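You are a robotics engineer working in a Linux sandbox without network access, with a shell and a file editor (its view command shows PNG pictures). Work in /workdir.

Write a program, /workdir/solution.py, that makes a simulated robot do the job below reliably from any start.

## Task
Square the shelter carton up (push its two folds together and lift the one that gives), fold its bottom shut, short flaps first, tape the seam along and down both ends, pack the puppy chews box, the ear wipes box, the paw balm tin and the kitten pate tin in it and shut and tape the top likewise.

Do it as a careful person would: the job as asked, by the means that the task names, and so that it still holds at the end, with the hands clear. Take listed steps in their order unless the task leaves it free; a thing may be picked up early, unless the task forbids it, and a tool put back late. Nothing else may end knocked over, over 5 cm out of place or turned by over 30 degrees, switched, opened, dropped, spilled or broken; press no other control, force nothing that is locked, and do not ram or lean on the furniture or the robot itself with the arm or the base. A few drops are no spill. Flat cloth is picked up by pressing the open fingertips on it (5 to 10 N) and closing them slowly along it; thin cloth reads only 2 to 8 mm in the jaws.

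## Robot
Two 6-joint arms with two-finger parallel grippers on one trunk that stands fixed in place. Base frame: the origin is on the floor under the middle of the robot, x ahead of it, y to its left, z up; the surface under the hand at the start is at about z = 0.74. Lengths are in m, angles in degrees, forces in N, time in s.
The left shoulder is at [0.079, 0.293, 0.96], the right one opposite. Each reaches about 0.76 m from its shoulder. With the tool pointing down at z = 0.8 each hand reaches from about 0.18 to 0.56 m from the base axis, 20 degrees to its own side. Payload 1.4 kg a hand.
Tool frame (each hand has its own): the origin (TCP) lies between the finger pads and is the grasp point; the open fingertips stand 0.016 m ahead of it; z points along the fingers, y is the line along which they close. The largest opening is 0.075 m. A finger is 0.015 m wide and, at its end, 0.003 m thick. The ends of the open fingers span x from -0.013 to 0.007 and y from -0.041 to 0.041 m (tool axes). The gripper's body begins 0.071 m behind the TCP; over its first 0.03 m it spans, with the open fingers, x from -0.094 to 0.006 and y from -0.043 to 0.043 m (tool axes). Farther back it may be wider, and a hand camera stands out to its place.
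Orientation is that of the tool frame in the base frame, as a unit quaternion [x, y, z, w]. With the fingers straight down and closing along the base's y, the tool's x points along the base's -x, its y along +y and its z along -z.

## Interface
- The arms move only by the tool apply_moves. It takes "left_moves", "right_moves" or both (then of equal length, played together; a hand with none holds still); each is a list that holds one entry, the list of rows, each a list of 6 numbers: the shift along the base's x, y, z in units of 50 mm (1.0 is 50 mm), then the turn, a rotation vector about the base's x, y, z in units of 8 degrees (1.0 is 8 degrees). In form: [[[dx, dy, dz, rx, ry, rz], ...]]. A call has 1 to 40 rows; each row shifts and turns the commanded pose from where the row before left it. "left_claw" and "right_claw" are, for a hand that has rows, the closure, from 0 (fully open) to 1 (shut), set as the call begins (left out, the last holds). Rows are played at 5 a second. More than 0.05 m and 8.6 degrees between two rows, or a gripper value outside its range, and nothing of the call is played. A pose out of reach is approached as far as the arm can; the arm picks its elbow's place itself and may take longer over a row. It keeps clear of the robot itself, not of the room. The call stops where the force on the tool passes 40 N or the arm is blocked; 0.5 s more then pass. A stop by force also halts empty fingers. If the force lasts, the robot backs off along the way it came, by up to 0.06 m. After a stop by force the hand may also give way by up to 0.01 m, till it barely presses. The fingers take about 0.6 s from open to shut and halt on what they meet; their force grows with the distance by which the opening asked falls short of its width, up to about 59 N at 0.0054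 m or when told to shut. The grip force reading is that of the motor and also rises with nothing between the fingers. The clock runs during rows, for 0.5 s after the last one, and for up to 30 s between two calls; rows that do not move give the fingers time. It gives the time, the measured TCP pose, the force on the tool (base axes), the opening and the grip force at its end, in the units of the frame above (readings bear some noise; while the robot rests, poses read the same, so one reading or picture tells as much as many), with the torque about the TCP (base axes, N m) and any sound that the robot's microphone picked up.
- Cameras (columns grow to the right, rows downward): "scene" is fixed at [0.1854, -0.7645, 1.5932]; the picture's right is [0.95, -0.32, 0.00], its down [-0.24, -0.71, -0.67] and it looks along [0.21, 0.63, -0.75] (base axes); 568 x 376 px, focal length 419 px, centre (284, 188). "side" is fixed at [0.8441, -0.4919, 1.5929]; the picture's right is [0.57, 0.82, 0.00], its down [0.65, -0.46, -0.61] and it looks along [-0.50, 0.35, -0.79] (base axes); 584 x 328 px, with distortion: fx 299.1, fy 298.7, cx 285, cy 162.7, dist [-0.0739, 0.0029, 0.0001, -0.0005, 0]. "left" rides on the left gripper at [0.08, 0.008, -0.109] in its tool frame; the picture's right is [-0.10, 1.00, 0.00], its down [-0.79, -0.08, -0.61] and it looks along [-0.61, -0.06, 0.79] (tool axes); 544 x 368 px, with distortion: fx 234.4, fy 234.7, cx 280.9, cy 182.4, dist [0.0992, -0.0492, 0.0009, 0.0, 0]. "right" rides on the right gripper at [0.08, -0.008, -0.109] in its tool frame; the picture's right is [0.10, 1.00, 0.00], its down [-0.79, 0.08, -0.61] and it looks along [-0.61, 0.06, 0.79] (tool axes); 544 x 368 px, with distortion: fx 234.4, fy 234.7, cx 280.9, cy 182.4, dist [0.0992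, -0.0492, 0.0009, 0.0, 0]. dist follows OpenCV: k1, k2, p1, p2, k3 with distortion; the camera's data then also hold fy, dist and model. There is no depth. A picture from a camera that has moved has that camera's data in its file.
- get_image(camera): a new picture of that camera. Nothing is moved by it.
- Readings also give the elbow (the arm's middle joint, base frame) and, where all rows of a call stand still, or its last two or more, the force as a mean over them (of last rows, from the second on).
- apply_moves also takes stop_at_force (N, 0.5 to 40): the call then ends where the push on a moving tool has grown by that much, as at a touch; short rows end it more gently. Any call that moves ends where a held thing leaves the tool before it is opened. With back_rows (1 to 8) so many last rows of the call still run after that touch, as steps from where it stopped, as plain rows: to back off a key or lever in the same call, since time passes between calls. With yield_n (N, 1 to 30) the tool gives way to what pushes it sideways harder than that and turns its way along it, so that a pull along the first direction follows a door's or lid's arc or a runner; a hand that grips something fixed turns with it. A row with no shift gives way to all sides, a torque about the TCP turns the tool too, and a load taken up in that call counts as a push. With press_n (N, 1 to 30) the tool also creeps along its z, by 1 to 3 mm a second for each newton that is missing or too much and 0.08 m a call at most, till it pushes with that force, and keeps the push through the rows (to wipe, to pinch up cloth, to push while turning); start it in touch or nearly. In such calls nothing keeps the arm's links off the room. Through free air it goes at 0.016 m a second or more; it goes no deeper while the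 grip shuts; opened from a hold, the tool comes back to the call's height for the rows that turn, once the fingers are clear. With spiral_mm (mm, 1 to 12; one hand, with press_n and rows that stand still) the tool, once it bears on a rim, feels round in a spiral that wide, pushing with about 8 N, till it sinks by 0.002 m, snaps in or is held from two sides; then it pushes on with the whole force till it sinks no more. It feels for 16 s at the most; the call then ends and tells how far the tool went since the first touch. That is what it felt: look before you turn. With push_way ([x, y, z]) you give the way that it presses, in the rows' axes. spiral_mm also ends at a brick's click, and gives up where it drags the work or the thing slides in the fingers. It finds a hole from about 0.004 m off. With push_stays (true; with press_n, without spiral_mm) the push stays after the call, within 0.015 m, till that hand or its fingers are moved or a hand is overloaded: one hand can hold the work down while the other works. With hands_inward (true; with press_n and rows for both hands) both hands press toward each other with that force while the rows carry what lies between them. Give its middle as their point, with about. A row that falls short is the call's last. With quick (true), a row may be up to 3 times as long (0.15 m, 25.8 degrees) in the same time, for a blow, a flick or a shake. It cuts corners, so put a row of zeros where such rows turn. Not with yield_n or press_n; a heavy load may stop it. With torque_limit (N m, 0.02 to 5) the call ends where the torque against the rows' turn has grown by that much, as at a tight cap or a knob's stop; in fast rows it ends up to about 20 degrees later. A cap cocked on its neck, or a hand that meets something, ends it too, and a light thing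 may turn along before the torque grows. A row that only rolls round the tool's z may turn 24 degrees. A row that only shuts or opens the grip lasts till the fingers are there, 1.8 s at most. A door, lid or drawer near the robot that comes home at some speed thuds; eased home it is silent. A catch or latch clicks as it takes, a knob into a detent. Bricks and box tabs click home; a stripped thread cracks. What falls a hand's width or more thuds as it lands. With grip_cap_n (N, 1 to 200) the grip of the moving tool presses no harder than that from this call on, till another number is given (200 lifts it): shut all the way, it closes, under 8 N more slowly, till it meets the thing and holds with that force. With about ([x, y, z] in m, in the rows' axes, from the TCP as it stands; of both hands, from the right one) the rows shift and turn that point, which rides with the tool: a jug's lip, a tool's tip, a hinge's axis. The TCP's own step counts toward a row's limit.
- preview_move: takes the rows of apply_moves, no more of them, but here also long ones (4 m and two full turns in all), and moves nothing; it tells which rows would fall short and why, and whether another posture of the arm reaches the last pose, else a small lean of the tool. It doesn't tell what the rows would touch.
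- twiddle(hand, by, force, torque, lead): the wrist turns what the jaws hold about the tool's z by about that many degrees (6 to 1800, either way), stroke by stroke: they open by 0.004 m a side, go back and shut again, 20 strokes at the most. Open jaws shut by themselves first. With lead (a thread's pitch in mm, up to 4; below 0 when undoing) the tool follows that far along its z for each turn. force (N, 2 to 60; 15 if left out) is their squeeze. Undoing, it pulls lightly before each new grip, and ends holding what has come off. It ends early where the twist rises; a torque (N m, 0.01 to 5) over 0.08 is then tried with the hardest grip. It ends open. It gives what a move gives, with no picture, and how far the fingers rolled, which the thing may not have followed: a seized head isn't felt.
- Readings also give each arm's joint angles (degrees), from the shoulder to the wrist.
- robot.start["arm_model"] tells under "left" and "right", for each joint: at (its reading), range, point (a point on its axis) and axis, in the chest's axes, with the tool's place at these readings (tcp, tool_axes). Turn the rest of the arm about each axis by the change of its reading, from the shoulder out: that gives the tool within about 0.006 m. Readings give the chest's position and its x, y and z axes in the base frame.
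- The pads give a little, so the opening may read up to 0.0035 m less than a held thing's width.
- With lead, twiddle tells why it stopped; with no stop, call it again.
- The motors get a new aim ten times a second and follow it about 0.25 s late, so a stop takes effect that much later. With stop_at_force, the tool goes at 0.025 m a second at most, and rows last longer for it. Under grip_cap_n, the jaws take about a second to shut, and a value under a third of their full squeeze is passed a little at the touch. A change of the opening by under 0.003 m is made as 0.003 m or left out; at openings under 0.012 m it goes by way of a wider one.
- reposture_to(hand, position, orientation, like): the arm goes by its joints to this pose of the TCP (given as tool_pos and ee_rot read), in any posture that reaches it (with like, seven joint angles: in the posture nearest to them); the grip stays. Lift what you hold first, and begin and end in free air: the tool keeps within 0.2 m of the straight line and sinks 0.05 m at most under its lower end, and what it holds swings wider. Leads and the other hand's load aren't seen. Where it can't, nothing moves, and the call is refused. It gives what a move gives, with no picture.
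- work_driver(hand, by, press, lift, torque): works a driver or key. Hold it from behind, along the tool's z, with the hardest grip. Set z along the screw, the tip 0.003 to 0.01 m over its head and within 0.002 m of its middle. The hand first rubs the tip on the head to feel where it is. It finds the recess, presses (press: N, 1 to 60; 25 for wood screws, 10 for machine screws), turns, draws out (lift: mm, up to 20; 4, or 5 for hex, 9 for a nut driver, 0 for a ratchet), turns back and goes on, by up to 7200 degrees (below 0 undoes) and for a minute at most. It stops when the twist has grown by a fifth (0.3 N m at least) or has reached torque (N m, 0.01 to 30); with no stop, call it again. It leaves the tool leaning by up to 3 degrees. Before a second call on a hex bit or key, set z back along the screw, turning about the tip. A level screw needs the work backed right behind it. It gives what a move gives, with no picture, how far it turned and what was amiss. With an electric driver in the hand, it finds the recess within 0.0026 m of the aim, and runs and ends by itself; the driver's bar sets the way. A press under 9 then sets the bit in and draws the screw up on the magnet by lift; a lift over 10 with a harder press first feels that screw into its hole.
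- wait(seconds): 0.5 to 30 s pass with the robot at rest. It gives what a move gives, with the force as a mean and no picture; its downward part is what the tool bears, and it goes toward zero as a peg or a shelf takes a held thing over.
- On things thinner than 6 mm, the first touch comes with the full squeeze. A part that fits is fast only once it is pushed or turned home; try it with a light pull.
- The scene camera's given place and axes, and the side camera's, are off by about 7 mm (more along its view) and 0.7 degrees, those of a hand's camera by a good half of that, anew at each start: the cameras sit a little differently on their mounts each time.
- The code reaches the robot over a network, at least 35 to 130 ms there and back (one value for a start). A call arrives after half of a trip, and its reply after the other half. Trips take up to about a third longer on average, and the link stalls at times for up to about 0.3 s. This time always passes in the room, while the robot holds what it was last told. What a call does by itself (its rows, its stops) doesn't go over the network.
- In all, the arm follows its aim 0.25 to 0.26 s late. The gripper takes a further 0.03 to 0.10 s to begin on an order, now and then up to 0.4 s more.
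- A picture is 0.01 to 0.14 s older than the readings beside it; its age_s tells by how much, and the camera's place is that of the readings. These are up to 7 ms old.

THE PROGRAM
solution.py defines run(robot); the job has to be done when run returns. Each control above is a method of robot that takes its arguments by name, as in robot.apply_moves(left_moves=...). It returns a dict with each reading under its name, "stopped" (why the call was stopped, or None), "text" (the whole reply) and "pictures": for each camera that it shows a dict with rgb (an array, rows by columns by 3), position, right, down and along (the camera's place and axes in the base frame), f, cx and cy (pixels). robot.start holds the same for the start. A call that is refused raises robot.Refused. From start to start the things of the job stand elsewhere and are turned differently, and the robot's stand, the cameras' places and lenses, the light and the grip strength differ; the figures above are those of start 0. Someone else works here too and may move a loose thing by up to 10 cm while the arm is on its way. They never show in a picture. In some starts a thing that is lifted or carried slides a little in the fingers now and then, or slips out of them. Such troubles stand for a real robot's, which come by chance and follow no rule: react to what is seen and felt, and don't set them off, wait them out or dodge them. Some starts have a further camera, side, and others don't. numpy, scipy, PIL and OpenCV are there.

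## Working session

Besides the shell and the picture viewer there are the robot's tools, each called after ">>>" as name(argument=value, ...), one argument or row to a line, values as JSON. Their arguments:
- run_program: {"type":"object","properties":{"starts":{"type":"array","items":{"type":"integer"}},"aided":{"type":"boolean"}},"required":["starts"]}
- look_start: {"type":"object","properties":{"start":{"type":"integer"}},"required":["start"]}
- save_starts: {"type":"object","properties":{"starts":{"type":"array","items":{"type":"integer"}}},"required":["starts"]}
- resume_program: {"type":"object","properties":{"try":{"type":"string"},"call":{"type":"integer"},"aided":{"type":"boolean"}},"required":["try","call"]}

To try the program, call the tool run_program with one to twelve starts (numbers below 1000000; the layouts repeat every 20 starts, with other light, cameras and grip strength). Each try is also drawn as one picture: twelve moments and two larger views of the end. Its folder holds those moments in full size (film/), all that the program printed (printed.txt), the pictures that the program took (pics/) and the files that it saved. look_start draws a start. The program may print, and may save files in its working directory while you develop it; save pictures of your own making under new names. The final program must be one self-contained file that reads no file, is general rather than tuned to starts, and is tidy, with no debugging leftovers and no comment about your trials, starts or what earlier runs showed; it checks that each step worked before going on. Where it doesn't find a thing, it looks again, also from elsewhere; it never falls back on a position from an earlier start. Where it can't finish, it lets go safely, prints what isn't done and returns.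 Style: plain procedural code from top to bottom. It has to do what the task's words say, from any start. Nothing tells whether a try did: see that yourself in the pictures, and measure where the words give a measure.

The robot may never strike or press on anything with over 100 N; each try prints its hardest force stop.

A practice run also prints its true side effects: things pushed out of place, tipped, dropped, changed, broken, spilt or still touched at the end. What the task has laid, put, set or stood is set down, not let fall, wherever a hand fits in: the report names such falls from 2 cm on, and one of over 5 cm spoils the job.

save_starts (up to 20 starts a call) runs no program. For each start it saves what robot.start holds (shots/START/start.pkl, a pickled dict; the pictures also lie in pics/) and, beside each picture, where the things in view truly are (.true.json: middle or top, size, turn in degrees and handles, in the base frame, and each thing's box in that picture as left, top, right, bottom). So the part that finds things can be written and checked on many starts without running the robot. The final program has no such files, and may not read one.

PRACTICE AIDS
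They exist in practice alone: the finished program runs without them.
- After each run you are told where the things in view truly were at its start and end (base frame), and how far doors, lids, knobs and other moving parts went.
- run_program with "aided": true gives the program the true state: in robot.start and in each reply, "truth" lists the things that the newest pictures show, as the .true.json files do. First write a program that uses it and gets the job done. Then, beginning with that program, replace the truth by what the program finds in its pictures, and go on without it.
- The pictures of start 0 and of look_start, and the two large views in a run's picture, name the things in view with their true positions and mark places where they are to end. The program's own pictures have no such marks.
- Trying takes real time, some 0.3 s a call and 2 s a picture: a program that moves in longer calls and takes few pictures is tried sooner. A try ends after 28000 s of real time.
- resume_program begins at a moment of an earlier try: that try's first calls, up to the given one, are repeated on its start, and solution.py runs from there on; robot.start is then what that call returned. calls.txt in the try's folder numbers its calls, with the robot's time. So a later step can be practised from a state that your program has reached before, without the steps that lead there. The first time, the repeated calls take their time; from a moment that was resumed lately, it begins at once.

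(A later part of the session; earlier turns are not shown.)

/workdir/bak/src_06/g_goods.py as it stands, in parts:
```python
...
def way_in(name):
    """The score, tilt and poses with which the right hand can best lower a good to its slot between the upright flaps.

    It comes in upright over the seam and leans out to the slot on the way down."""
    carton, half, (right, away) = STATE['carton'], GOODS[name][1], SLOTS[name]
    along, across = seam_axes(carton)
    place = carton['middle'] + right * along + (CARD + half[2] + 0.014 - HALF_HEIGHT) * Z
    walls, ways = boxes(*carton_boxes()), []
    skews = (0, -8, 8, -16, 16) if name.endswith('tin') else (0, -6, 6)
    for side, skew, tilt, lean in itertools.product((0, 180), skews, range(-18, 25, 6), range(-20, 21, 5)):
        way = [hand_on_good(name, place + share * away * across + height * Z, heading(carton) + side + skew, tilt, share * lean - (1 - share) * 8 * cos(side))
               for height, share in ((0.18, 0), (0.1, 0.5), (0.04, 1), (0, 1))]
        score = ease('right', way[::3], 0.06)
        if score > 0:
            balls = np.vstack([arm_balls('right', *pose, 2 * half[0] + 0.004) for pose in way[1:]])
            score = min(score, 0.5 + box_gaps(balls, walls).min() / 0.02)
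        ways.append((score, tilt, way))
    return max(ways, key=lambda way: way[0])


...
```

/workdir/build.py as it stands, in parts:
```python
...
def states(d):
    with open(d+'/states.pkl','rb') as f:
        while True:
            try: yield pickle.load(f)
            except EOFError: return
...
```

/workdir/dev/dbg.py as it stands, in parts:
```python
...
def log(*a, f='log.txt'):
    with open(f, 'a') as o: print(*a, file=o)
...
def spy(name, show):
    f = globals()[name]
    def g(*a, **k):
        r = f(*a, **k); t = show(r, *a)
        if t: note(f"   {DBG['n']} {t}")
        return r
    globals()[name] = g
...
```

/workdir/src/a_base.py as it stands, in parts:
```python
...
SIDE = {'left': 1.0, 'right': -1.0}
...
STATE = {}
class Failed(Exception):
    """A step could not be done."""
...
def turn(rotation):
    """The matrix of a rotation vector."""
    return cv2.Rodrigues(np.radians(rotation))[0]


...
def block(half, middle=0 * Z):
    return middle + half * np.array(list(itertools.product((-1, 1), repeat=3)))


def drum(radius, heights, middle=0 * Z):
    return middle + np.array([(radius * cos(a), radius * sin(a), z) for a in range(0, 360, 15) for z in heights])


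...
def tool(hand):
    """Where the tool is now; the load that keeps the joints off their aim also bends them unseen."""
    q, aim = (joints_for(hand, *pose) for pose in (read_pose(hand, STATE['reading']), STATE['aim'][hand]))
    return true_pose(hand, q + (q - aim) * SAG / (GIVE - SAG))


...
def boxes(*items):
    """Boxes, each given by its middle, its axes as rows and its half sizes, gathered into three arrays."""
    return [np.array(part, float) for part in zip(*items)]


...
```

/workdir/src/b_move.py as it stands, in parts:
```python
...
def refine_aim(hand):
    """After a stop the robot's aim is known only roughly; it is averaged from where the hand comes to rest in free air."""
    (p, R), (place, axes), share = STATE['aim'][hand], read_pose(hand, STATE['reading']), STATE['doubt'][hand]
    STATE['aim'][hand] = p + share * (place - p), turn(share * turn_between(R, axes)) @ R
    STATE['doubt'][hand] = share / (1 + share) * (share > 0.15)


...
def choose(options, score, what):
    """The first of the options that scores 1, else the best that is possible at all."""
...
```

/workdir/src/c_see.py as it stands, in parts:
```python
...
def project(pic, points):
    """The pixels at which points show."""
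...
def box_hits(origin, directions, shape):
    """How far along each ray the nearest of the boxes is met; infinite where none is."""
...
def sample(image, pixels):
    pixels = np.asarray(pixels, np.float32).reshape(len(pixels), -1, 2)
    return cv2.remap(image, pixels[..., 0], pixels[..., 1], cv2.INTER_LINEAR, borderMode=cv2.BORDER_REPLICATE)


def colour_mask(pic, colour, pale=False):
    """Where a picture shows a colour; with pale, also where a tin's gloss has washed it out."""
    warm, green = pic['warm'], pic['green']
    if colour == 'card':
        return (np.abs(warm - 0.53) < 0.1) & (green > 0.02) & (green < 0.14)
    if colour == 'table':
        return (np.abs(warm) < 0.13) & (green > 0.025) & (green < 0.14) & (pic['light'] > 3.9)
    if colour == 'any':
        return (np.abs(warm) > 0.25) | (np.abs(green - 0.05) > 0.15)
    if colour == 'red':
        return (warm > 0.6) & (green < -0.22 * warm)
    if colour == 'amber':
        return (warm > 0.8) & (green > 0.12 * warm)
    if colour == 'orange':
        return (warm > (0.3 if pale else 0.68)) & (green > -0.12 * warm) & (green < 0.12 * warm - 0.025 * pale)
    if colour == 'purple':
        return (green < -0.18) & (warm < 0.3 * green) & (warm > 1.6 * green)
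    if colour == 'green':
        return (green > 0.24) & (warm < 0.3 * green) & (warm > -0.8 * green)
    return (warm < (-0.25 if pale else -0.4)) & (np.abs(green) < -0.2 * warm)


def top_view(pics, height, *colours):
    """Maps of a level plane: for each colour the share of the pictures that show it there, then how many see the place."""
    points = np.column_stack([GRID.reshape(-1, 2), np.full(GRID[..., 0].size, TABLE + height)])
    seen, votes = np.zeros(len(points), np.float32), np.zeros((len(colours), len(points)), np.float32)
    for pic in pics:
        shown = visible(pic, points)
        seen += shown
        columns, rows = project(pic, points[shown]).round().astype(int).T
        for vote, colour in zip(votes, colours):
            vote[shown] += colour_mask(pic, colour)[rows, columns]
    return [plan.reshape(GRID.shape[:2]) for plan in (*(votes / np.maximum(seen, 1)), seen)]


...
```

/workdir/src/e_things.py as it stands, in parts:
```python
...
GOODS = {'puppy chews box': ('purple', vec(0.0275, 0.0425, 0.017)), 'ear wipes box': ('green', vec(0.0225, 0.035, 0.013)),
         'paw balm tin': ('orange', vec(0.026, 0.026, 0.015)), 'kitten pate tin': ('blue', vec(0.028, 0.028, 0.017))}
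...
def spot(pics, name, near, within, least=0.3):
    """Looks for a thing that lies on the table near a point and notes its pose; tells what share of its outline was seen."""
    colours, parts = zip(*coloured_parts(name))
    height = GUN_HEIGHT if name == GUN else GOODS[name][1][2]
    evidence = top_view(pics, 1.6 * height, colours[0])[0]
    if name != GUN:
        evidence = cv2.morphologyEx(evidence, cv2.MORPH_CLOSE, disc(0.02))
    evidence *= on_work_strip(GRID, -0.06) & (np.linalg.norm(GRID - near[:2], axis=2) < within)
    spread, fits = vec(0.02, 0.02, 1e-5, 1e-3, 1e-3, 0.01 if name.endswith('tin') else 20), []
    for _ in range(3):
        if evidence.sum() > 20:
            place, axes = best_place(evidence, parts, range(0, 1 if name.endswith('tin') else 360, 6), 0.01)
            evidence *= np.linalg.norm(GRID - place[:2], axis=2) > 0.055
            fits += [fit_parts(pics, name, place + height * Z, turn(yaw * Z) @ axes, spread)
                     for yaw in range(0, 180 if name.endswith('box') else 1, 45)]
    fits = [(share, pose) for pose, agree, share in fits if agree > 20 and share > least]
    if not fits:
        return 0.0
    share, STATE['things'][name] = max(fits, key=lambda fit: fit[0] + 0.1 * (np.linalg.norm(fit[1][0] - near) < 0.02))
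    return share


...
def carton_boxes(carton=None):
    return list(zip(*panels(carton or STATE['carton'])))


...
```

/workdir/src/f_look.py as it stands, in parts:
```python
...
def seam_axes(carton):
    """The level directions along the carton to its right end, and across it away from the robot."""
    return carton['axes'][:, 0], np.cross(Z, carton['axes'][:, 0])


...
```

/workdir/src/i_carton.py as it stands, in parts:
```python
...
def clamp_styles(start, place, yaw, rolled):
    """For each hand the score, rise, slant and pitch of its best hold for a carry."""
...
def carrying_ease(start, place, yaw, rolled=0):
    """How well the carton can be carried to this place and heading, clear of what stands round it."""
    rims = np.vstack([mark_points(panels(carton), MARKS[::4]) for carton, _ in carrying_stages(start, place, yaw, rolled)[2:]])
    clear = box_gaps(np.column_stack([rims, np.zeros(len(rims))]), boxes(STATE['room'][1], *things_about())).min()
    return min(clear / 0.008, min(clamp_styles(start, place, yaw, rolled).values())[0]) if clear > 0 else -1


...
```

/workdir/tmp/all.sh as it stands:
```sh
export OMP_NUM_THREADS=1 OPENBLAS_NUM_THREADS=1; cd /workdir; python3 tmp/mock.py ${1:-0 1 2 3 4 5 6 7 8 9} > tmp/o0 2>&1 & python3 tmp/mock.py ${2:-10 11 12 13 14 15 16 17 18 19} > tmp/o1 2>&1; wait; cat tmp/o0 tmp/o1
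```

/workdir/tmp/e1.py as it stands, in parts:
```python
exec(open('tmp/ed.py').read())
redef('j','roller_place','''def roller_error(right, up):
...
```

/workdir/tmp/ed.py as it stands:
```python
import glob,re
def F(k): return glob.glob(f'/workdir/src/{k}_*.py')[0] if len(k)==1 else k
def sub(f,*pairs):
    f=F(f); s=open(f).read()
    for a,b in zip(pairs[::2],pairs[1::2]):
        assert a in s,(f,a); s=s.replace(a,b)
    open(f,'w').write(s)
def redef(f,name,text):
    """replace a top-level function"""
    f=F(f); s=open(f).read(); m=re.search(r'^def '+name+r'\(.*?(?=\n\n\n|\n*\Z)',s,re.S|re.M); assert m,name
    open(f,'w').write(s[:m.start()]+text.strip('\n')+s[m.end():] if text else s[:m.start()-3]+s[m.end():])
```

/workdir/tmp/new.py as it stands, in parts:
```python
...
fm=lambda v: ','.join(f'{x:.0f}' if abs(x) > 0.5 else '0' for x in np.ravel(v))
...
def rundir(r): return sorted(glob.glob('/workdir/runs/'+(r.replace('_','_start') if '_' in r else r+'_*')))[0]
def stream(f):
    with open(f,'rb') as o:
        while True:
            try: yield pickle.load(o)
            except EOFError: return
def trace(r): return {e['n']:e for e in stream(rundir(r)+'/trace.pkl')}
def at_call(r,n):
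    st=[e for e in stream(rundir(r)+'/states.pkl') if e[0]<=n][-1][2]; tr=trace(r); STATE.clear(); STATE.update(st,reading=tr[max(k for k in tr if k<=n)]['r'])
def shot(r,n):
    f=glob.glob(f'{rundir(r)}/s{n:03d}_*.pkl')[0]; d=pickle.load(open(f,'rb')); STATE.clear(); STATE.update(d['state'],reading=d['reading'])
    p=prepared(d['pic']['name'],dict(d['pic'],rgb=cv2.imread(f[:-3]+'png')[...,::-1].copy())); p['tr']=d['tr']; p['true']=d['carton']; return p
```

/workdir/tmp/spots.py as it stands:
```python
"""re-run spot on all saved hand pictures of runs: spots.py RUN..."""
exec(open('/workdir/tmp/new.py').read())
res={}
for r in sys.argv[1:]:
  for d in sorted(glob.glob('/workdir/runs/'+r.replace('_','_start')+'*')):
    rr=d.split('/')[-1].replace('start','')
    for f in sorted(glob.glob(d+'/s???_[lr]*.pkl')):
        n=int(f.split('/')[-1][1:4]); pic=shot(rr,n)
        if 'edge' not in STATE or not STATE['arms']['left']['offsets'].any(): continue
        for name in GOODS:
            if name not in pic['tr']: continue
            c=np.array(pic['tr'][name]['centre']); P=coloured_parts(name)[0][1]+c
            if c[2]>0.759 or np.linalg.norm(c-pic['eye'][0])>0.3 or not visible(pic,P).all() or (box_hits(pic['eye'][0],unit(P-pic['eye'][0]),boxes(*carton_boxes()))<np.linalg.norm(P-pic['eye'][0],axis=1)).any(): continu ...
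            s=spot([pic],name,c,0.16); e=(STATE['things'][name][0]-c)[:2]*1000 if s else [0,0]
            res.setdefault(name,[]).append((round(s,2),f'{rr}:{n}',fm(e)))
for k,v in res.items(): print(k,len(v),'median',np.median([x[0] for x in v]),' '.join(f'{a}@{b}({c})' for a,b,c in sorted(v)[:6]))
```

View /workdir/tmp/m.png

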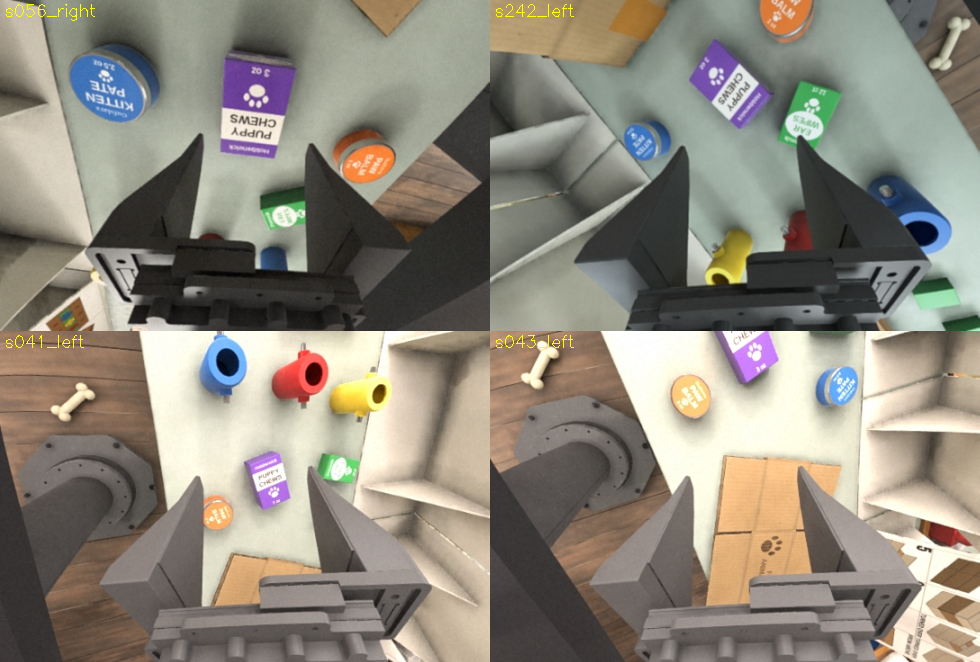

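```bash
cd /workdir; cat > tmp/t.py <<'E'
exec(open('/workdir/tmp/new.py').read())
ims=[]
for r,n,name in (('062_9',43,'paw balm tin'),('062_9',41,'paw balm tin'),('062_9',42,'paw balm tin'),('062_2',56,'puppy chews box'),('062_2',242,'puppy chews box'),('062_2',227,'puppy chews box'),('062_9',41,'puppy chews box'),('062_9',41,'ear wipes box')):
    pic=shot(r,n); t=pic['tr'][name]; c=np.array(t['centre']); R=turn(t['yaw']*Z); u,v=project(pic,c).astype(int)
    if name.endswith('tin'):
        px=project(pic,drum(0.02,[0.015],c)); print(r,n,np.median(sample(pic['rgb'],px)[:,0],0),np.percentile(sample(pic['warm'],px),[25,75]),np.percentile(sample(pic['green'],px),[25,75]))
    im=cv2.copyMakeBorder(pic['rgb'],70,70,70,70,0)[v:v+140,u:u+140]; im=cv2.resize(im,None,fx=1.7,fy=1.7,interpolation=cv2.INTER_CUBIC); ims.append(im[...,::-1])
cv2.imwrite('tmp/m.png',np.vstack([np.hstack(ims[:4]),np.hstack(ims[4:])]))
E
python3 tmp/t.py; time python3 tmp/spots.py 062
```

```text
062_9 43 [254.  205.5 129.5] [0.488  0.6047] [0.1014 0.1445]
062_9 41 [248.5 176.5 116.5] [0.394  0.7693] [0.0165 0.09  ]
paw balm tin 27 median 0.86 0.46@062_5:340(-2,0) 0.6@062_33:202(-2,2) 0.72@062_4:65(-3,7) 0.78@062_0:276(-1,3) 0.82@062_2:227(-6,3) 0.83@062_0:279(-3,6)
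kitten pate tin 15 median 0.76 0.64@062_0:251(0,3) 0.67@062_33:266(-2,-2) 0.69@062_0:294(0,3) 0.72@062_33:268(-1,-2) 0.75@062_0:56(0,2) 0.75@062_2:56(-4,1)
puppy chews box 36 median 0.61 0.48@062_4:56(3,4) 0.49@062_2:255(-6,11) 0.51@062_2:271(-7,11) 0.51@062_2:293(-7,10) 0.52@062_2:233(-7,10) 0.52@062_2:239(-6,9)
ear wipes box 19 median 0.96 0.79@062_5:276(-1,-1) 0.87@062_5:288(-3,3) 0.91@062_0:251(1,3) 0.92@062_0:222(0,4) 0.95@062_0:249(0,3) 0.95@062_33:231(0,2)Traceback (most recent call last):
  File "/workdir/tmp/t.py", line 4, in <module>
    pic=shot(r,n); t=pic['tr'][name]; c=np.array(t['centre']); R=turn(t['yaw']*Z); u,v=project(pic,c).astype(int)
  File "<string>", line 27, in shot
IndexError: list index out of range

real	0m22.755s
user	0m30.071s
sys	0m0.958s
```

View /workdir/tmp/m.png

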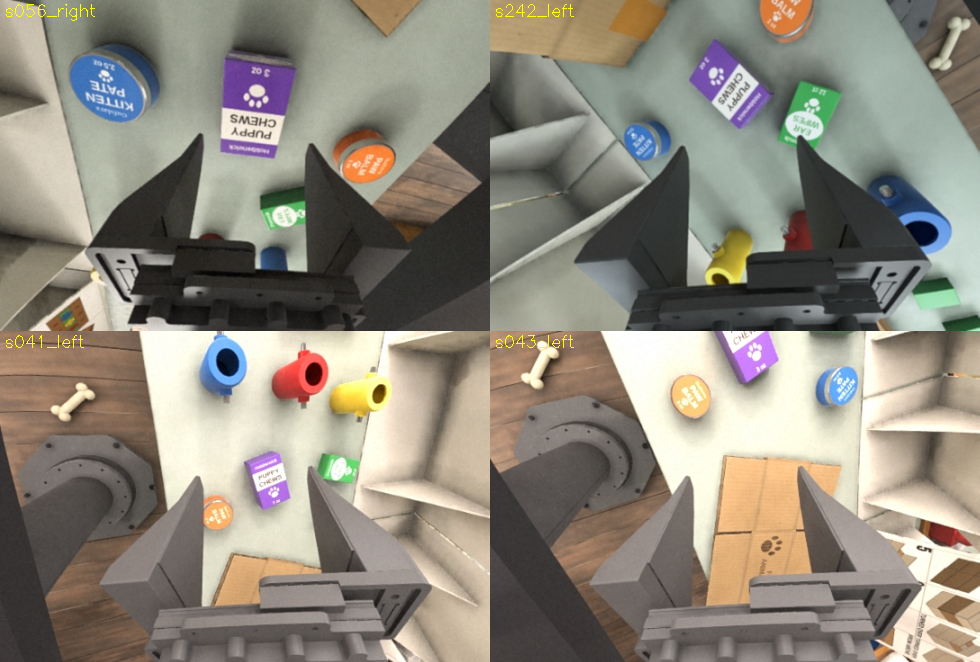

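```bash
cd /workdir; ls runs/062_start9/s0[345]*.png | xargs -n1 basename | tr '\n' ' '; cat > tmp/t.py <<'E'
exec(open('/workdir/tmp/new.py').read())
ims=[]
for r,n,name in (('062_9',43,'paw balm tin'),('062_9',41,'paw balm tin'),('062_2',255,'puppy chews box'),('062_2',56,'puppy chews box'),('062_4',56,'puppy chews box'),('062_2',227,'puppy chews box'),('062_9',41,'puppy chews box'),('062_9',41,'ear wipes box')):
    pic=shot(r,n); t=pic['tr'][name]; c=np.array(t['centre']); R=turn(t['yaw']*Z); u,v=project(pic,c).astype(int)
    im=cv2.copyMakeBorder(pic['rgb'],70,70,70,70,0)[v:v+140,u:u+140]; im=cv2.resize(im,None,fx=1.7,fy=1.7,interpolation=cv2.INTER_CUBIC)
    if name.endswith('box'):
        for q in project(pic,block(GOODS[name][1])@R.T+c): cv2.circle(im,tuple(((q-[u-70,v-70])*1.7).astype(int).tolist()),2,(255,0,0),-1)
        print(t['size'],end='')
    ims.append(im[...,::-1])
cv2.imwrite('tmp/m.png',np.vstack([np.hstack(ims[:4]),np.hstack(ims[4:])]))
pic=shot('062_9',43); print(np.median(pic['rgb'][160:200,290:320].reshape(-1,3),0),np.median(pic['warm'][160:200,290:320]),np.median(pic['green'][160:200,290:320]))
E
python3 tmp/t.py
```

```text
s030_right.png s032_right.png s034_right.png s036_scene.png s037_side.png s039_left.png s041_left.png s043_left.png s046_right.png s048_right.png s051_left.png s053_left.png s054_scene.png s055_side.png [0.055, 0.085, 0.034][0.055, 0.085, 0.034][0.055, 0.085, 0.034][0.055, 0.085, 0.034][0.055, 0.085, 0.034][0.045, 0.07, 0.026][240. 186. 129.] 0.5121064 0.056180716
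```

View /workdir/tmp/m.png

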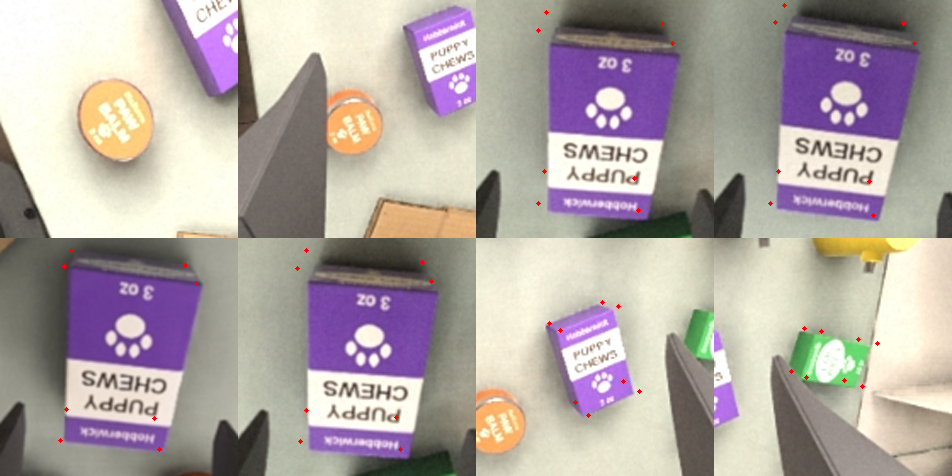

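```bash
cd /workdir; cat > tmp/e.py <<'E'
exec(open('tmp/ed.py').read())
sub('c',"""        return (warm > (0.3 if pale else 0.68)) & (green > -0.12 * warm) & (green < 0.12 * warm - 0.025 * pale)
""","""        glaring = (pic['rgb'][..., 0] > 244) & (warm > (0.3 if pale else 0.42)) & (np.abs(green) < 0.32 * warm)
        return glaring | (warm > (0.3 if pale else 0.68)) & (green > -0.12 * warm) & (green < 0.12 * warm - 0.025 * pale)
""","(green < -0.18) & (warm < 0.3 * green) & (warm > 1.6 * green)","(green < (-0.09 if pale else -0.18)) & (warm < 0.3 * green + 0.15 * pale) & (warm > 1.6 * green - 0.1 * pale)",
"with pale, also where a tin's gloss has washed it out.","with pale, also where gloss or shade has washed it out.",
"def top_view(pics, height, *colours):","def top_view(pics, height, *colours, ignored=()):",
'''    """Maps of a level plane: for each colour the share of the pictures that show it there, then how many see the place."""
''','''    """Maps of a level plane: for each colour the share of the pictures that show it there, then how many see the place.

    Lines of sight that meet one of the ignored boxes do not count."""
''',
"""        seen += shown
""","""        if ignored:
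            shown[shown] = np.isinf(box_hits(pic['eye'][0], points[shown] - pic['eye'][0], boxes(*ignored)))
        seen += shown
""")
sub('e',"top_view(pics, 1.6 * height, colours[0])[0]","top_view(pics, 1.6 * height, colours[0], ignored=carton_boxes() + STATE['room'][2:])[0]")
E
python3 tmp/e.py; sed -i 's/>0.3 or not visible/>0.42 or not visible/; s/        if .edge. not in STATE or/        if pic["true"]: STATE["carton"]=pic["true"]\n&/' tmp/spots.py; time python3 tmp/spots.py 062
```

```text
puppy chews box 59 median 0.81 0.52@062_2:263(-6,8) 0.56@062_2:247(-6,5) 0.56@062_4:56(0,2) 0.57@062_2:285(-5,5) 0.58@062_2:233(-6,5) 0.59@062_2:239(-6,5)
ear wipes box 34 median 0.95 0.79@062_5:276(-1,-1) 0.87@062_5:288(-3,3) 0.91@062_0:251(1,3) 0.91@062_33:39(-4,-3) 0.92@062_0:222(0,4) 0.92@062_33:41(-2,-1)
paw balm tin 54 median 0.89 0.51@062_5:340(-2,0) 0.72@062_4:65(-3,7) 0.78@062_0:276(-1,3) 0.78@062_33:202(-2,2) 0.82@062_2:227(-6,3) 0.83@062_0:279(-3,6)
kitten pate tin 46 median 0.82 0.64@062_0:251(0,3) 0.64@062_6:99(1,-2) 0.67@062_33:266(-2,-2) 0.69@062_0:294(0,3) 0.72@062_33:268(-1,-2) 0.73@062_6:86(0,0)
real	0m38.813s
user	0m54.516s
sys	0m0.950s
```

```bash
cd /workdir; cat > tmp/t.py <<'E'
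exec(open('/workdir/tmp/new.py').read())
for r,a,b in (('062_5',312,320),('062_33',219,228)):
    tr=trace(r); L={int(l.split()[0]):l.split(' | C')[0].strip() for l in open(rundir(r)+'/log.txt') if l[0].isdigit()}
    for n in range(a,b):
        if n in tr:
            e=tr[n]; h='left' if 'left_moves' in e['k'] else 'right'; p=np.array(e['r'][h+'_tool_pos'])
            ts=[t for t in e['r'].get('truth') or [] if t['name'] in GOODS and np.linalg.norm(np.array(t['centre'])[:2]-p[:2])<0.09]
            print(L[n],f"t{e['r']['clock']:.1f} rows{len(e['k'][h+'_moves'][0])} w{e['r'][h+'_gripper_width']*1000:.1f} g{e['r'][h+'_grip_force']}",[(t['name'].split()[1],fm(np.array(t['centre'])*1000),t.get('tilt')) for t in ts],e['r'].get('heard',''))
E
python3 tmp/t.py
```

```text
312 travel |r 319,39,821 F-2,-2,0 w70 t698.7 rows22 w70.0 g0.1 [('balm', '321,35,755', 0)] 
314 pick |r 316,35,762 F-2,-1,1 t700.2 rows4 w70.0 g0.1 [('balm', '321,35,755', 0)] 
315 pick |r 317,35,761 F-1,0,0 w51 t703.4 rows6 w51.4 g11.3 [('balm', '320,34,755', 0)] 
316 pick |r 315,36,805 F-1,-1,-1 t704.7 rows3 w46.2 g0.1 [('balm', '331,52,755', 0)] 
317 travel |r 316,36,806 F-1,0,0 t705.5 rows12 w34.2 g0.2 [('balm', '331,52,755', 0)] 
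318 travel |r 335,35,827 F0,-1,0 t706.2 rows1 w22.3 g0.0 [('balm', '331,52,755', 0)] 
319 travel |r 410,-142,959 F0,0,0 t709.2 rows12 w0.0 g26.2 [('chews', '454,-122,764', 0)] 
219 travel |l 432,215,814 F-1,1,0 w63 t496.7 rows14 w63.0 g0.0 [('wipes', '434,219,753', 0)] 
221 pick |l 431,216,755 F0,-1,0 t498.4 rows4 w63.0 g0.1 [('wipes', '434,219,753', 0)] 
222 pick |l 431,217,755 F0,0,0 w44 t501.6 rows6 w43.9 g10.6 [('wipes', '434,219,753', 0)] 
223 pick |l 431,217,798 F0,-1,-1 t502.8 rows3 w43.9 g10.7 [('wipes', '433,219,797', 0)] 
224 travel |l 322,39,800 F1,0,-1 t505.4 rows8 w34.0 g0.1 [('wipes', '331,38,753', 0)] 
225 travel |l 341,39,820 F0,-1,0 t506.2 rows1 w22.1 g0.1 [('wipes', '331,38,753', 0)] 
226 travel |l 320,41,799 F1,-1,0 t507.0 rows1 w9.9 g0.1 [('wipes', '331,38,753', 0)] 
227 release |l 319,42,799 F0,0,-1 w52 t508.6 rows3 w52.4 g0.2 [('wipes', '331,38,753', 0)] 
```

```bash
cd /workdir; cat > tmp/t.py <<'E'
exec(open('/workdir/tmp/new.py').read())
r='062_5'; tr=trace(r); L={int(l.split()[0]):l.split(' | C')[0].strip() for l in open(rundir(r)+'/log.txt') if l[0].isdigit()}; last=None
for n,e in tr.items():
    for t in e['r'].get('truth') or []:
        if 'pate' in t['name']:
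            k=(fm(np.array(t['centre'])*1000),t.get('tilt')); h='left' if 'left_moves' in e['k'] else 'right'
            if k!=last: print(L[n],f"t{e['r']['clock']:.1f} w{e['r'][h+'_gripper_width']*1000:.1f} g{e['r'][h+'_grip_force']}",k,t['size'],e['r'].get('heard',''))
            last=k
E
python3 tmp/t.py
```

```text
1 travel |r 245,-567,1052 F1,-1,0 t4.1 w75.0 g0.0 ('532,102,757', 0) [0.056, 0.056, 0.034] 
332 pick |l 530,102,763 F-1,1,0 w55 t732.3 w54.8 g14.8 ('531,102,757', 0) [0.056, 0.056, 0.034] 
333 pick |l 529,103,806 F0,1,-2 t733.5 w54.8 g14.9 ('530,103,799', 0) [0.056, 0.056, 0.034] 
334 travel |l 319,20,809 F1,-1,0 t736.9 w54.8 g14.9 ('319,20,802', 1) [0.056, 0.056, 0.034] 
335 shift_good |l 329,22,774 F-1,0,10 t738.6 w54.8 g9.6 ('328,22,787', 0) [0.056, 0.056, 0.034] 
336 release |l 327,23,770 F0,1,5 w64 t740.0 w63.8 g0.2 ('324,20,785', 15) [0.056, 0.056, 0.034] 
337 release |l 321,23,822 F0,-1,-1 t741.0 w63.8 g0.0 ('322,-8,768', 90) [0.056, 0.056, 0.034] 
338 travel |l 251,572,1053 F0,0,-1 t749.6 w63.8 g0.1 ('323,-9,768', 90) [0.056, 0.056, 0.034] 
```

```bash
cd /workdir; sed -i 's/half\[2\] + 0.014 - HALF_HEIGHT/half[2] + 0.008 - HALF_HEIGHT/' src/g_goods.py; sh tmp/all.sh "26" "21" | cut -c1-400
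python3 build.py 20; cat tmp/s.sh
```

```text
26 818s 298c 80p cpu43 s-chews s-pate slide 35,-12/-4 C-8T:1.0 C31:1.0 B1.0 C7T:1.0 C7T:1.0 in0.8/24 s-chews in0.8/24 in0.7/-18 s-wipes in0.7/-18 in0.5/-12 s-balm in0.5/-12 in0.6/-12 C31:1.0 B0.1
21 840s 298c 80p cpu50 s-wipes s-pate slide 38,-18/-20 [tip the carton 0.7] C-16T:0.7 C35:1.0 B1.1 C7T:0.8 C0T:1.0 in0.7/24 s-chews in0.7/24 in0.6/-18 s-wipes in0.6/-18 in0.6/-12 s-balm in0.6/-12 in0.6/-12 C35:1.0 B0.7
#!/bin/bash
# summaries of a run (default: the latest)
cd /workdir; n=${1:-$(ls runs | tail -1 | cut -c1-3)}; for d in runs/${n/_/_start}*; do echo "== $d"; tail -${2:-60} $d/sum.txt; done
```

>>> run_program(
  starts=[5,6,9],
  aided=true,
)

```text
start 5: the program ran to its end; ended at 1277 s after 586 calls; force stops 0; side effects: none; picture: runs/067_start5/film.png
truly, at the start (base frame, m): shelter carton middle [0.391, -0.176, 0.742], turned -95.0 degrees; puppy chews box middle [0.329, 0.032, 0.757], turned 178.0 degrees; shelter carton inside top [0.347, -0.172, 0.818], turned -95.0 degrees; ear wipes box middle [0.45, 0.142, 0.753], turned -89.0 degrees; paw balm tin middle [0.562, 0.003, 0.755], turned 87.0 degrees; kitten pate tin middle [0.532, 0.102, 0.757], turned 172.0 degrees; keeper cap middle [0.372, 0.438, 0.749], turned -102.0 degrees; treat tube middle [0.337, 0.3, 0.781], turned -92.0 degrees; shelter carton left wall middle [0.394, -0.141, 0.748], turned to 2.0 degrees (shut 90.0, open 0.0); shelter carton back wall middle [0.378, -0.326, 0.751], turned to 178.0 degrees (shut 90.0, open 0.0); shelter carton front bottom flap middle [0.303, -0.169, 0.742], turned to 0.0 degrees (shut 90.0, open 0.0); shelter carton left bottom flap middle [0.31, -0.134, 0.748], turned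 to 0.0 degrees (shut 90.0, open 0.0); shelter carton front top flap middle [0.48, -0.184, 0.742], turned to 0.0 degrees (shut 90.0, open 0.0); shelter carton left top flap middle [0.479, -0.149, 0.748], turned to 0.0 degrees (shut 90.0, open 0.0); shelter carton back bottom flap middle [0.29, -0.318, 0.751], turned to 0.0 degrees (shut 90.0, open 0.0); shelter carton back top flap middle [0.467, -0.333, 0.751], turned to 0.0 degrees (shut 90.0, open 0.0)
truly, at the end (base frame, m): shelter carton middle [0.48, -0.137, 0.792], turned -53.0 degrees; puppy chews box middle [0.424, -0.116, 0.764], turned 36.0 degrees; shelter carton inside top [0.419, -0.183, 0.748], turned -53.0 degrees; ear wipes box middle [0.479, -0.19, 0.76], turned -147.0 degrees; paw balm tin middle [0.38, -0.174, 0.762], turned -82.0 degrees; kitten pate tin middle [0.42, -0.213, 0.763], turned -3.0 degrees; red tape gun middle [0.381, -0.581, 0.769], turned 1.0 degrees; shelter carton left top flap middle [0.375, -0.125, 0.839], turned to 90.0 degrees (shut 90.0, open 0.0); shelter carton left wall middle [0.351, -0.095, 0.792], turned to 89.6 degrees (shut 90.0, open 0.0); shelter carton back top flap middle [0.388, -0.207, 0.843], turned to 90.3 degrees (shut 90.0, open 0.0); shelter carton front top flap middle [0.45, -0.16, 0.843], turned to 90.3 degrees (shut 90.0, open 0.0); shelter carton left bottom flap middle [0.375, -0.125, 0.745], turned to 89.7 degrees (shut 90.0, open 0.0); shelter carton back wall middle [0.358, -0.231, 0.792], turned to 90.4 degrees (shut 90.0, open 0.0); shelter carton right top flap middle [0.463, -0.243, 0.839], turned to 90.0 degrees (shut 90.0, open 0.0); shelter carton back bottom flap middle [0.388, -0.207, 0.742], turned to 90.0 degrees (shut 90.0, open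 0.0); shelter carton front bottom flap middle [0.45, -0.16, 0.742], turned to 90.0 degrees (shut 90.0, open 0.0)
truly, parts that move: shelter carton left wall turns from 90 (shut) to 0 (open) degrees: 2 at the start, 2 to 135 on the way, 89.6 at the end; shelter carton back wall turns from 90 (shut) to 0 (open) degrees: 178 at the start, 45 to 178 on the way, 90.4 at the end; shelter carton front bottom flap turns from 90 (shut) to 0 (open) degrees: 0 at the start, 0 to 90.4 on the way, 90 at the end; shelter carton left bottom flap turns from 90 (shut) to 0 (open) degrees: 0 at the start, 0 to 155.3 on the way, 89.7 at the end; shelter carton front top flap turns from 90 (shut) to 0 (open) degrees: 0 at the start, -1.4 to 90.3 on the way, 90.3 at the end; shelter carton left top flap turns from 90 (shut) to 0 (open) degrees: 0 at the start, 0 to 138.6 on the way, 90 at the end; shelter carton back bottom flap turns from 90 (shut) to 0 (open) degrees: 0 at the start, 0 to 90.3 on the way, 90 at the end; shelter carton back top flap turns from 90 (shut) to 0 (open) degrees: 0 at the start, -0.1 to 90.3 on the way, 90.3 at the end
The tape holds the top shut, but part of the seam still looks bare.

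start 6: the program ran to its end; ended at 487 s after 221 calls; force stops 0; side effects: none; picture: runs/067_start6/film.png
truly, at the start (base frame, m): shelter carton middle [0.301, -0.112, 0.742], turned -93.0 degrees; puppy chews box middle [0.237, 0.051, 0.757], turned 89.0 degrees; shelter carton inside top [0.257, -0.11, 0.818], turned -93.0 degrees; ear wipes box middle [0.4, 0.222, 0.753], turned -54.0 degrees; paw balm tin middle [0.203, 0.237, 0.755], turned -23.0 degrees; kitten pate tin middle [0.334, 0.127, 0.757], turned 6.0 degrees; shelter carton left wall middle [0.303, -0.077, 0.748], turned to 2.0 degrees (shut 90.0, open 0.0); shelter carton left top flap middle [0.388, -0.081, 0.748], turned to 0.0 degrees (shut 90.0, open 0.0); shelter carton left bottom flap middle [0.218, -0.073, 0.748], turned to 0.0 degrees (shut 90.0, open 0.0); shelter carton front top flap middle [0.39, -0.116, 0.742], turned to 0.0 degrees (shut 90.0, open 0.0); shelter carton front bottom flap middle [0.213, -0.108, 0.742], turned to 0.0 degrees (shut 90.0, open 0.0); shelter carton back wall middle [0.294, -0.261, 0.751], turned to 178.0 degrees (shut 90.0, open 0.0); shelter carton back top flap middle [0.383, -0.266, 0.751], turned to 0.0 degrees (shut 90.0, open 0.0); shelter carton back bottom flap middle [0.205, -0.257, 0.751], turned to 0.0 degrees (shut 90.0, open 0.0); treat tube middle [0.355, 0.356, 0.781], turned -86.0 degrees; treat tube middle [0.246, 0.366, 0.781], turned -89.0 degrees
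truly, at the end (base frame, m): shelter carton middle [0.354, -0.092, 0.742], turned -101.0 degrees; puppy chews box middle [0.245, 0.161, 0.757], turned 101.0 degrees; shelter carton inside top [0.311, -0.083, 0.818], turned -101.0 degrees; ear wipes box middle [0.4, 0.222, 0.753], turned -54.0 degrees; paw balm tin middle [0.203, 0.237, 0.755], turned -23.0 degrees; kitten pate tin middle [0.337, 0.148, 0.757], turned 8.0 degrees; shelter carton left bottom flap middle [0.283, -0.015, 0.801], turned to 0.7 degrees (shut 90.0, open 0.0); shelter carton left wall middle [0.367, -0.031, 0.801], turned to 48.7 degrees (shut 90.0, open 0.0); shelter carton back wall middle [0.335, -0.189, 0.858], turned to 131.3 degrees (shut 90.0, open 0.0); shelter carton back bottom flap middle [0.248, -0.171, 0.859], turned to -1.2 degrees (shut 90.0, open 0.0); shelter carton right wall middle [0.323, -0.25, 0.799], turned to 48.7 degrees (shut 90.0, open 0.0); shelter carton back top flap middle [0.422, -0.206, 0.858], turned to 0.1 degrees (shut 90.0, open 0.0); shelter carton right bottom flap middle [0.24, -0.232, 0.799], turned to 1.1 degrees (shut 90.0, open 0.0); shelter carton left top flap middle [0.45, -0.048, 0.801], turned to 0.0 degrees (shut 90.0, open 0.0); shelter carton right top flap middle [0.406, -0.266, 0.799], turned to -0.0 degrees (shut 90.0, open 0.0); shelter carton front bottom flap middle [0.267, -0.074, 0.742], turned to 0.9 degrees (shut 90.0, open 0.0)
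truly, parts that move: shelter carton left wall turns from 90 (shut) to 0 (open) degrees: 2 at the start, 2 to 135 on the way, 48.7 at the end; shelter carton left top flap turns from 90 (shut) to 0 (open) degrees: 0 at the start, 0 to 0 on the way, 0 at the end; shelter carton left bottom flap turns from 90 (shut) to 0 (open) degrees: 0 at the start, 0 to 0.7 on the way, 0.7 at the end; shelter carton front top flap turns from 90 (shut) to 0 (open) degrees: 0 at the start, 0 to 1.9 on the way, 1.1 at the end; shelter carton front bottom flap turns from 90 (shut) to 0 (open) degrees: 0 at the start, 0 to 1 on the way, 0.9 at the end; shelter carton back wall turns from 90 (shut) to 0 (open) degrees: 178 at the start, 45 to 178 on the way, 131.3 at the end; shelter carton back top flap turns from 90 (shut) to 0 (open) degrees: 0 at the start, 0 to 0.1 on the way, 0.1 at the end; shelter carton back bottom flap turns from 90 (shut) to 0 (open) degrees: 0 at the start, -4.2 to 0.1 on the way, -1.2 at the end

start 9: the program ran to its end; ended at 1162 s after 542 calls; force stops 0; side effects: none; picture: runs/067_start9/film.png
truly, at the start (base frame, m): puppy chews box middle [0.471, 0.225, 0.757], turned 22.0 degrees; shelter carton inside top [0.461, -0.051, 0.818], turned -108.0 degrees; ear wipes box middle [0.618, 0.245, 0.753], turned 81.0 degrees; paw balm tin middle [0.383, 0.169, 0.755], turned -66.0 degrees; kitten pate tin middle [0.621, 0.147, 0.757], turned -138.0 degrees; shelter carton back bottom flap middle [0.372, -0.18, 0.751], turned to 0.0 degrees (shut 90.0, open 0.0); shelter carton front bottom flap middle [0.419, -0.037, 0.742], turned to 0.0 degrees (shut 90.0, open 0.0); shelter carton left bottom flap middle [0.433,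 -0.005, 0.748], turned to 0.0 degrees (shut 90.0, open 0.0); shelter carton right bottom flap middle [0.365, -0.214, 0.744], turned to -0.0 degrees (shut 90.0, open 0.0); shelter carton back wall middle [0.456, -0.207, 0.751], turned to 178.0 degrees (shut 90.0, open 0.0); shelter carton left wall middle [0.514, -0.032, 0.748], turned to 2.0 degrees (shut 90.0, open 0.0); shelter carton right wall middle [0.445, -0.241, 0.744], turned to 2.0 degrees (shut 90.0, open 0.0); treat tube middle [0.381, 0.375, 0.781], turned -83.0 degrees; shelter carton back top flap middle [0.541, -0.235, 0.751], turned to 0.0 degrees (shut 90.0, open 0.0); shelter carton front top flap middle [0.587, -0.093, 0.742], turned to 0.0 degrees (shut 90.0, open 0.0); shelter carton left top flap middle [0.595, -0.058, 0.748], turned to 0.0 degrees (shut 90.0, open 0.0)
truly, at the end (base frame, m): shelter carton middle [0.499, -0.126, 0.792], turned -54.0 degrees; puppy chews box middle [0.448, -0.112, 0.764], turned -148.0 degrees; shelter carton inside top [0.437, -0.172, 0.748], turned -54.0 degrees; ear wipes box middle [0.496, -0.182, 0.76], turned 33.0 degrees; kitten pate tin middle [0.437, -0.206, 0.763], turned -125.0 degrees; red tape gun middle [0.533, -0.465, 0.769], turned 8.0 degrees; shelter carton left top flap middle [0.394, -0.113, 0.839], turned to 90.0 degrees (shut 90.0, open 0.0); shelter carton left wall middle [0.371, -0.082, 0.792], turned to 89.4 degrees (shut 90.0, open 0.0); shelter carton back top flap middle [0.407, -0.196, 0.843], turned to 90.3 degrees (shut 90.0, open 0.0); shelter carton front top flap middle [0.468, -0.149, 0.843], turned to 90.3 degrees (shut 90.0, open 0.0); shelter carton right wall middle [0.504, -0.262, 0.792], turned to 89.4 degrees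 (shut 90.0, open 0.0); shelter carton back wall middle [0.376, -0.218, 0.792], turned to 90.6 degrees (shut 90.0, open 0.0); shelter carton right top flap middle [0.481, -0.232, 0.839], turned to 90.0 degrees (shut 90.0, open 0.0); shelter carton right bottom flap middle [0.481, -0.232, 0.745], turned to 89.7 degrees (shut 90.0, open 0.0); shelter carton back bottom flap middle [0.407, -0.196, 0.742], turned to 90.0 degrees (shut 90.0, open 0.0); leaflet middle [0.818, -0.369, 0.873], turned -85.0 degrees
truly, parts that move: shelter carton back bottom flap turns from 90 (shut) to 0 (open) degrees: 0 at the start, -0.7 to 90.3 on the way, 90 at the end; shelter carton front bottom flap turns from 90 (shut) to 0 (open) degrees: 0 at the start, -0.4 to 90.3 on the way, 90.2 at the end; shelter carton left bottom flap turns from 90 (shut) to 0 (open) degrees: 0 at the start, 0 to 155.5 on the way, 89.8 at the end; shelter carton right bottom flap turns from 90 (shut) to 0 (open) degrees: -0 at the start, -0 to 158.1 on the way, 89.7 at the end; shelter carton back wall turns from 90 (shut) to 0 (open) degrees: 178 at the start, 45 to 178 on the way, 90.6 at the end; shelter carton left wall turns from 90 (shut) to 0 (open) degrees: 2 at the start, 2 to 135 on the way, 89.4 at the end; shelter carton right wall turns from 90 (shut) to 0 (open) degrees: 2 at the start, 2 to 135 on the way, 89.4 at the end; shelter carton back top flap turns from 90 (shut) to 0 (open) degrees: 0 at the start, -0.1 to 90.3 on the way, 90.3 at the end
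```

```bash
cd /workdir; tmp/s.sh | cut -c1-220
```

```text
== runs/067_start5
[0@0]   37 calibrated 0.76 look 0.00 err -3,-1,0
[1@43][2@53][3@53][4@53][5@91][6@103][7@113][8@125][9@137]   155 gauge -1,0,5,3,0 -> -4,-1,0,0,0
[10@209][11@221][12@233][13@247]   *268 pack carton moved -2,-8,0 y2
[14@271][15@293]   313 pick pate right 150,-12,0 False
   317 spot kitten pate tin FAILED
[16@330][17@342][18@354][19@366]   384 gauge -5,-1,2,1,-2 -> -4,-3,-1,0,1
   435 bare 3
   453 gauge -4,0,3,0,-5 -> -3,-1,-3,-2,-1
   504 bare 4
   522 gauge -4,0,0,-2,-5 -> -4,-2,-2,-1,1
   576 look 0.60 err -2,-3,2 y0 s-1 f0,11,2,2 TRUE C 419,-184,792 y37 p90 r-0 s90 b90,90,90,90 t90,90,90,90
   576 bare 3
[20@576]END @586 t1277
== runs/067_start6
[0@0]   37 calibrated 0.76 look 0.00 err -1,-3,0
[1@43][2@53][3@53]   56 pick chews right 88,20,0 False
   *57 travel chews moved 5,43,0
[4@59]   97 look 0.59 err 0,0,0 y1 s0 f2,0,-1,0 TRUE C 345,-129,818 y-5 p0 r-0 s79 b0,0,0,0 t0,0,0,0
[5@97]   *111 travel carton moved 2,6,-6 y-0
   112 DISPLACED 0.82
   *119 travel carton moved 0,8,-4 y-0
   120 DISPLACED 0.89
   *127 travel carton moved -1,9,-5 y0
   128 DISPLACED 0.97
   *129 travel carton moved -2,3,5 y2
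   *135 travel carton moved 3,5,-6 y-1
   136 DISPLACED 0.85
   *139 travel carton moved 2,6,6 y0
   *143 travel carton moved 2,17,-6 y5
   144 DISPLACED 0.78
   *145 travel carton moved 2,6,6 y-0
   *151 travel carton moved 1,7,-6 y-0
   *153 carry chews moved -2,20,0
   *153 carry pate moved 3,21,0
   *157 travel carton moved 1,4,5 y0
   *159 travel carton moved 2,6,7 y0
   *163 travel carton moved 5,10,-5 y-1
   *169 travel carton moved 2,7,9 y0
   *175 travel carton moved 3,7,-5 y-1
   *181 travel carton moved 2,8,9 y0
   *187 travel carton moved 3,6,-5 y-1
   *193 travel carton moved 2,7,9 y-0
   *199 travel carton moved 4,8,-5 y-1
   *205 travel carton moved 2,9,10 y-0
   *211 travel carton moved 3,8,-5 y-1
   *217 travel carton moved 2,9,10 y-0
FAIL @221 Failed('the carton could not be turned') tip_over:1629<attempt:1948
== runs/067_start9
[0@0]   37 calibrated 0.76 look 0.00 err -4,-1,0
[1@43][2@53][3@53][4@53][5@103]   115 look 0.59 err -2,0,0 y-0 s0 f-1,-1,2,3 TRUE C 437,-168,866 y1 p-90 r0 s88 b0,0,0,0 t1,0,0,0
[6@115][7@125][8@137][9@149]   167 gauge -1,1,5,3,-1 -> -4,-1,0,0,2
[10@218][11@230][12@242]   *251 travel chews slid -43,137,46
   !251 travel stopped: stopped in row 8 (left hand): the held thing left the tool; t heard: thud
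   251 SLIPPED puppy chews box
   284 spot chews 0.55 err -2,2 a0
[13@293]   *315 pack carton moved -1,-8,0 y2
[14@318]   328 pick balm right 160,-24,0 False
[15@354]   *363 travel pate slid -59,-45,42
   !363 travel stopped: stopped in row 7 (left hand): the held thing left the tool; t
   363 SLIPPED kitten pate tin
   !399 pick stopped: stopped in row 3 (right hand): the held thing left the tool; 
   399 SLIPPED kitten pate tin
[16@427][17@441][18@454][19@466]   484 gauge 0,0,-1,-3,-7 -> -3,-1,-4,-2,1
[20@532]END @542 t1162
```

```bash
cd /workdir; awk '$1>=93 && $1<=121 || /^## +(109|117)/' runs/067_start6/log.txt | grep -v '^## [0-9]' | cut -c1-150 | sed 's/ b0,0,0,0//; s/ t0,0,0,0//' | head -32
```

```text
93 travel |l 318,36,977 F-2,-1,0 | C 345,-129,818 y-5 p-0 r-0 s79
95 travel |r 290,-243,1005 F0,0,0 | C 345,-129,818 y-5 p0 r-0 s79
98 travel |l 357,12,821 F0,-1,1 w0 | C 345,-129,818 y-5 p0 r0 s79
99 travel |r 333,-272,833 F0,-1,0 w0 | C 345,-129,818 y-5 p0 r-0 s79
101 carry |l 352,-19,816 F1,8,-2 |r 334,-244,826 F-1,-8,1 | C 344,-128,819 y-5 p-0 r-0 s91
102 carry |l 292,-52,920 F-2,1,-1 |r 246,-244,925 F0,0,0 | C 318,-127,814 y-18 p0 r-0 s70 b1,0,0,-1
103 carry |l 367,-78,878 F-2,1,-1 |r 325,-263,883 F-1,0,1 | C 321,-136,809 y-19 p-0 r-0 s60 b1,0,0,1
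104 carry |l 380,-29,861 F0,1,0 |r 310,-304,867 F0,0,1 | C 333,-145,802 y-23 p-2 r-0 s49 b1,0,0,2
105 travel |l 325,-22,1037 F-1,0,-1 | C 333,-145,802 y-23 p-2 r0 s49 b1,0,0,2 t2,0,0,0
107 travel |r 239,-247,1053 F0,0,0 | C 334,-144,802 y-23 p0 r0 s51 b1,0,0,1 t2,0,0,0
110 travel |l 387,-15,821 F0,0,1 w0 | C 334,-144,802 y-23 p0 r0 s51 b1,0,0,1 t1,0,0,0
111 travel |r 280,-277,854 F0,-1,3 w0 | C 336,-138,796 y-23 p-2 r-0 s43 b1,-4,0,1 t1,0,0,0
113 travel |r 292,-266,990 F0,0,-1 | C 334,-135,801 y-21 p0 r-0 s49 b1,-1,0,1 t1,0,0,0
115 travel |l 315,5,967 F-1,0,0
118 travel |l 385,-1,819 F0,0,0 w0 | C 334,-135,800 y-21 p0 r-0 s49 b1,-1,0,1 t1,0,0,0
119 travel |r 286,-267,854 F1,-1,3 w0 | C 334,-127,796 y-22 p-2 r0 s42 b1,-4,0,1 t1,0,0,0
121 travel |r 291,-256,991 F0,0,0 | C 332,-124,800 y-20 p0 r-0 s49 b1,-1,0,1 t1,0,0,0
```

```bash
cd /workdir; cat > dev/x_carry.py <<'E'
together0 = together
def together(poses, steps, **o):
    if o.get('swing') == 5:
        ok = all([together0(poses, [s], **o) for s in steps]); raise Failed('enough')
    return together0(poses, steps, **o)
spy('carry', lambda r, *a: None)
E
python3 build.py 5 dev/x_carry.py from=067_6 step=5; cat > tmp/t.py <<'E'
exec(open('/workdir/tmp/new.py').read())
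at_call('067_6',97); STATE.update([e for e in stream(rundir('067_6')+'/states.pkl') if e[1]==5][0][2]); bench=STATE['bench']
goals = [(bench, yaw, rolled) for rolled in (24, 34) for yaw in (0, 7, -8, -16)]
g=choose(goals, lambda goal: carrying_ease(STATE['carton'], *goal), ''); st=clamp_styles(STATE['carton'],*g); print(g,st)
at_call('067_6',101)
for h in SIDE: print(h, tool(h)[1].T@seam_axes(STATE['carton'])[0]*SIDE[h])
E
python3 tmp/t.py
```

```text
resume 067_start6 call 97
(array([ 0.3437, -0.1677,  0.74  ]), -16, 34) {'left': (1.0, 0, 34, 126), 'right': (np.float64(0.9937810806562553), 0, 38, 150)}
left [ 0.0048 -0.8182  0.575 ]
right [0.0091 0.7799 0.6259]
```

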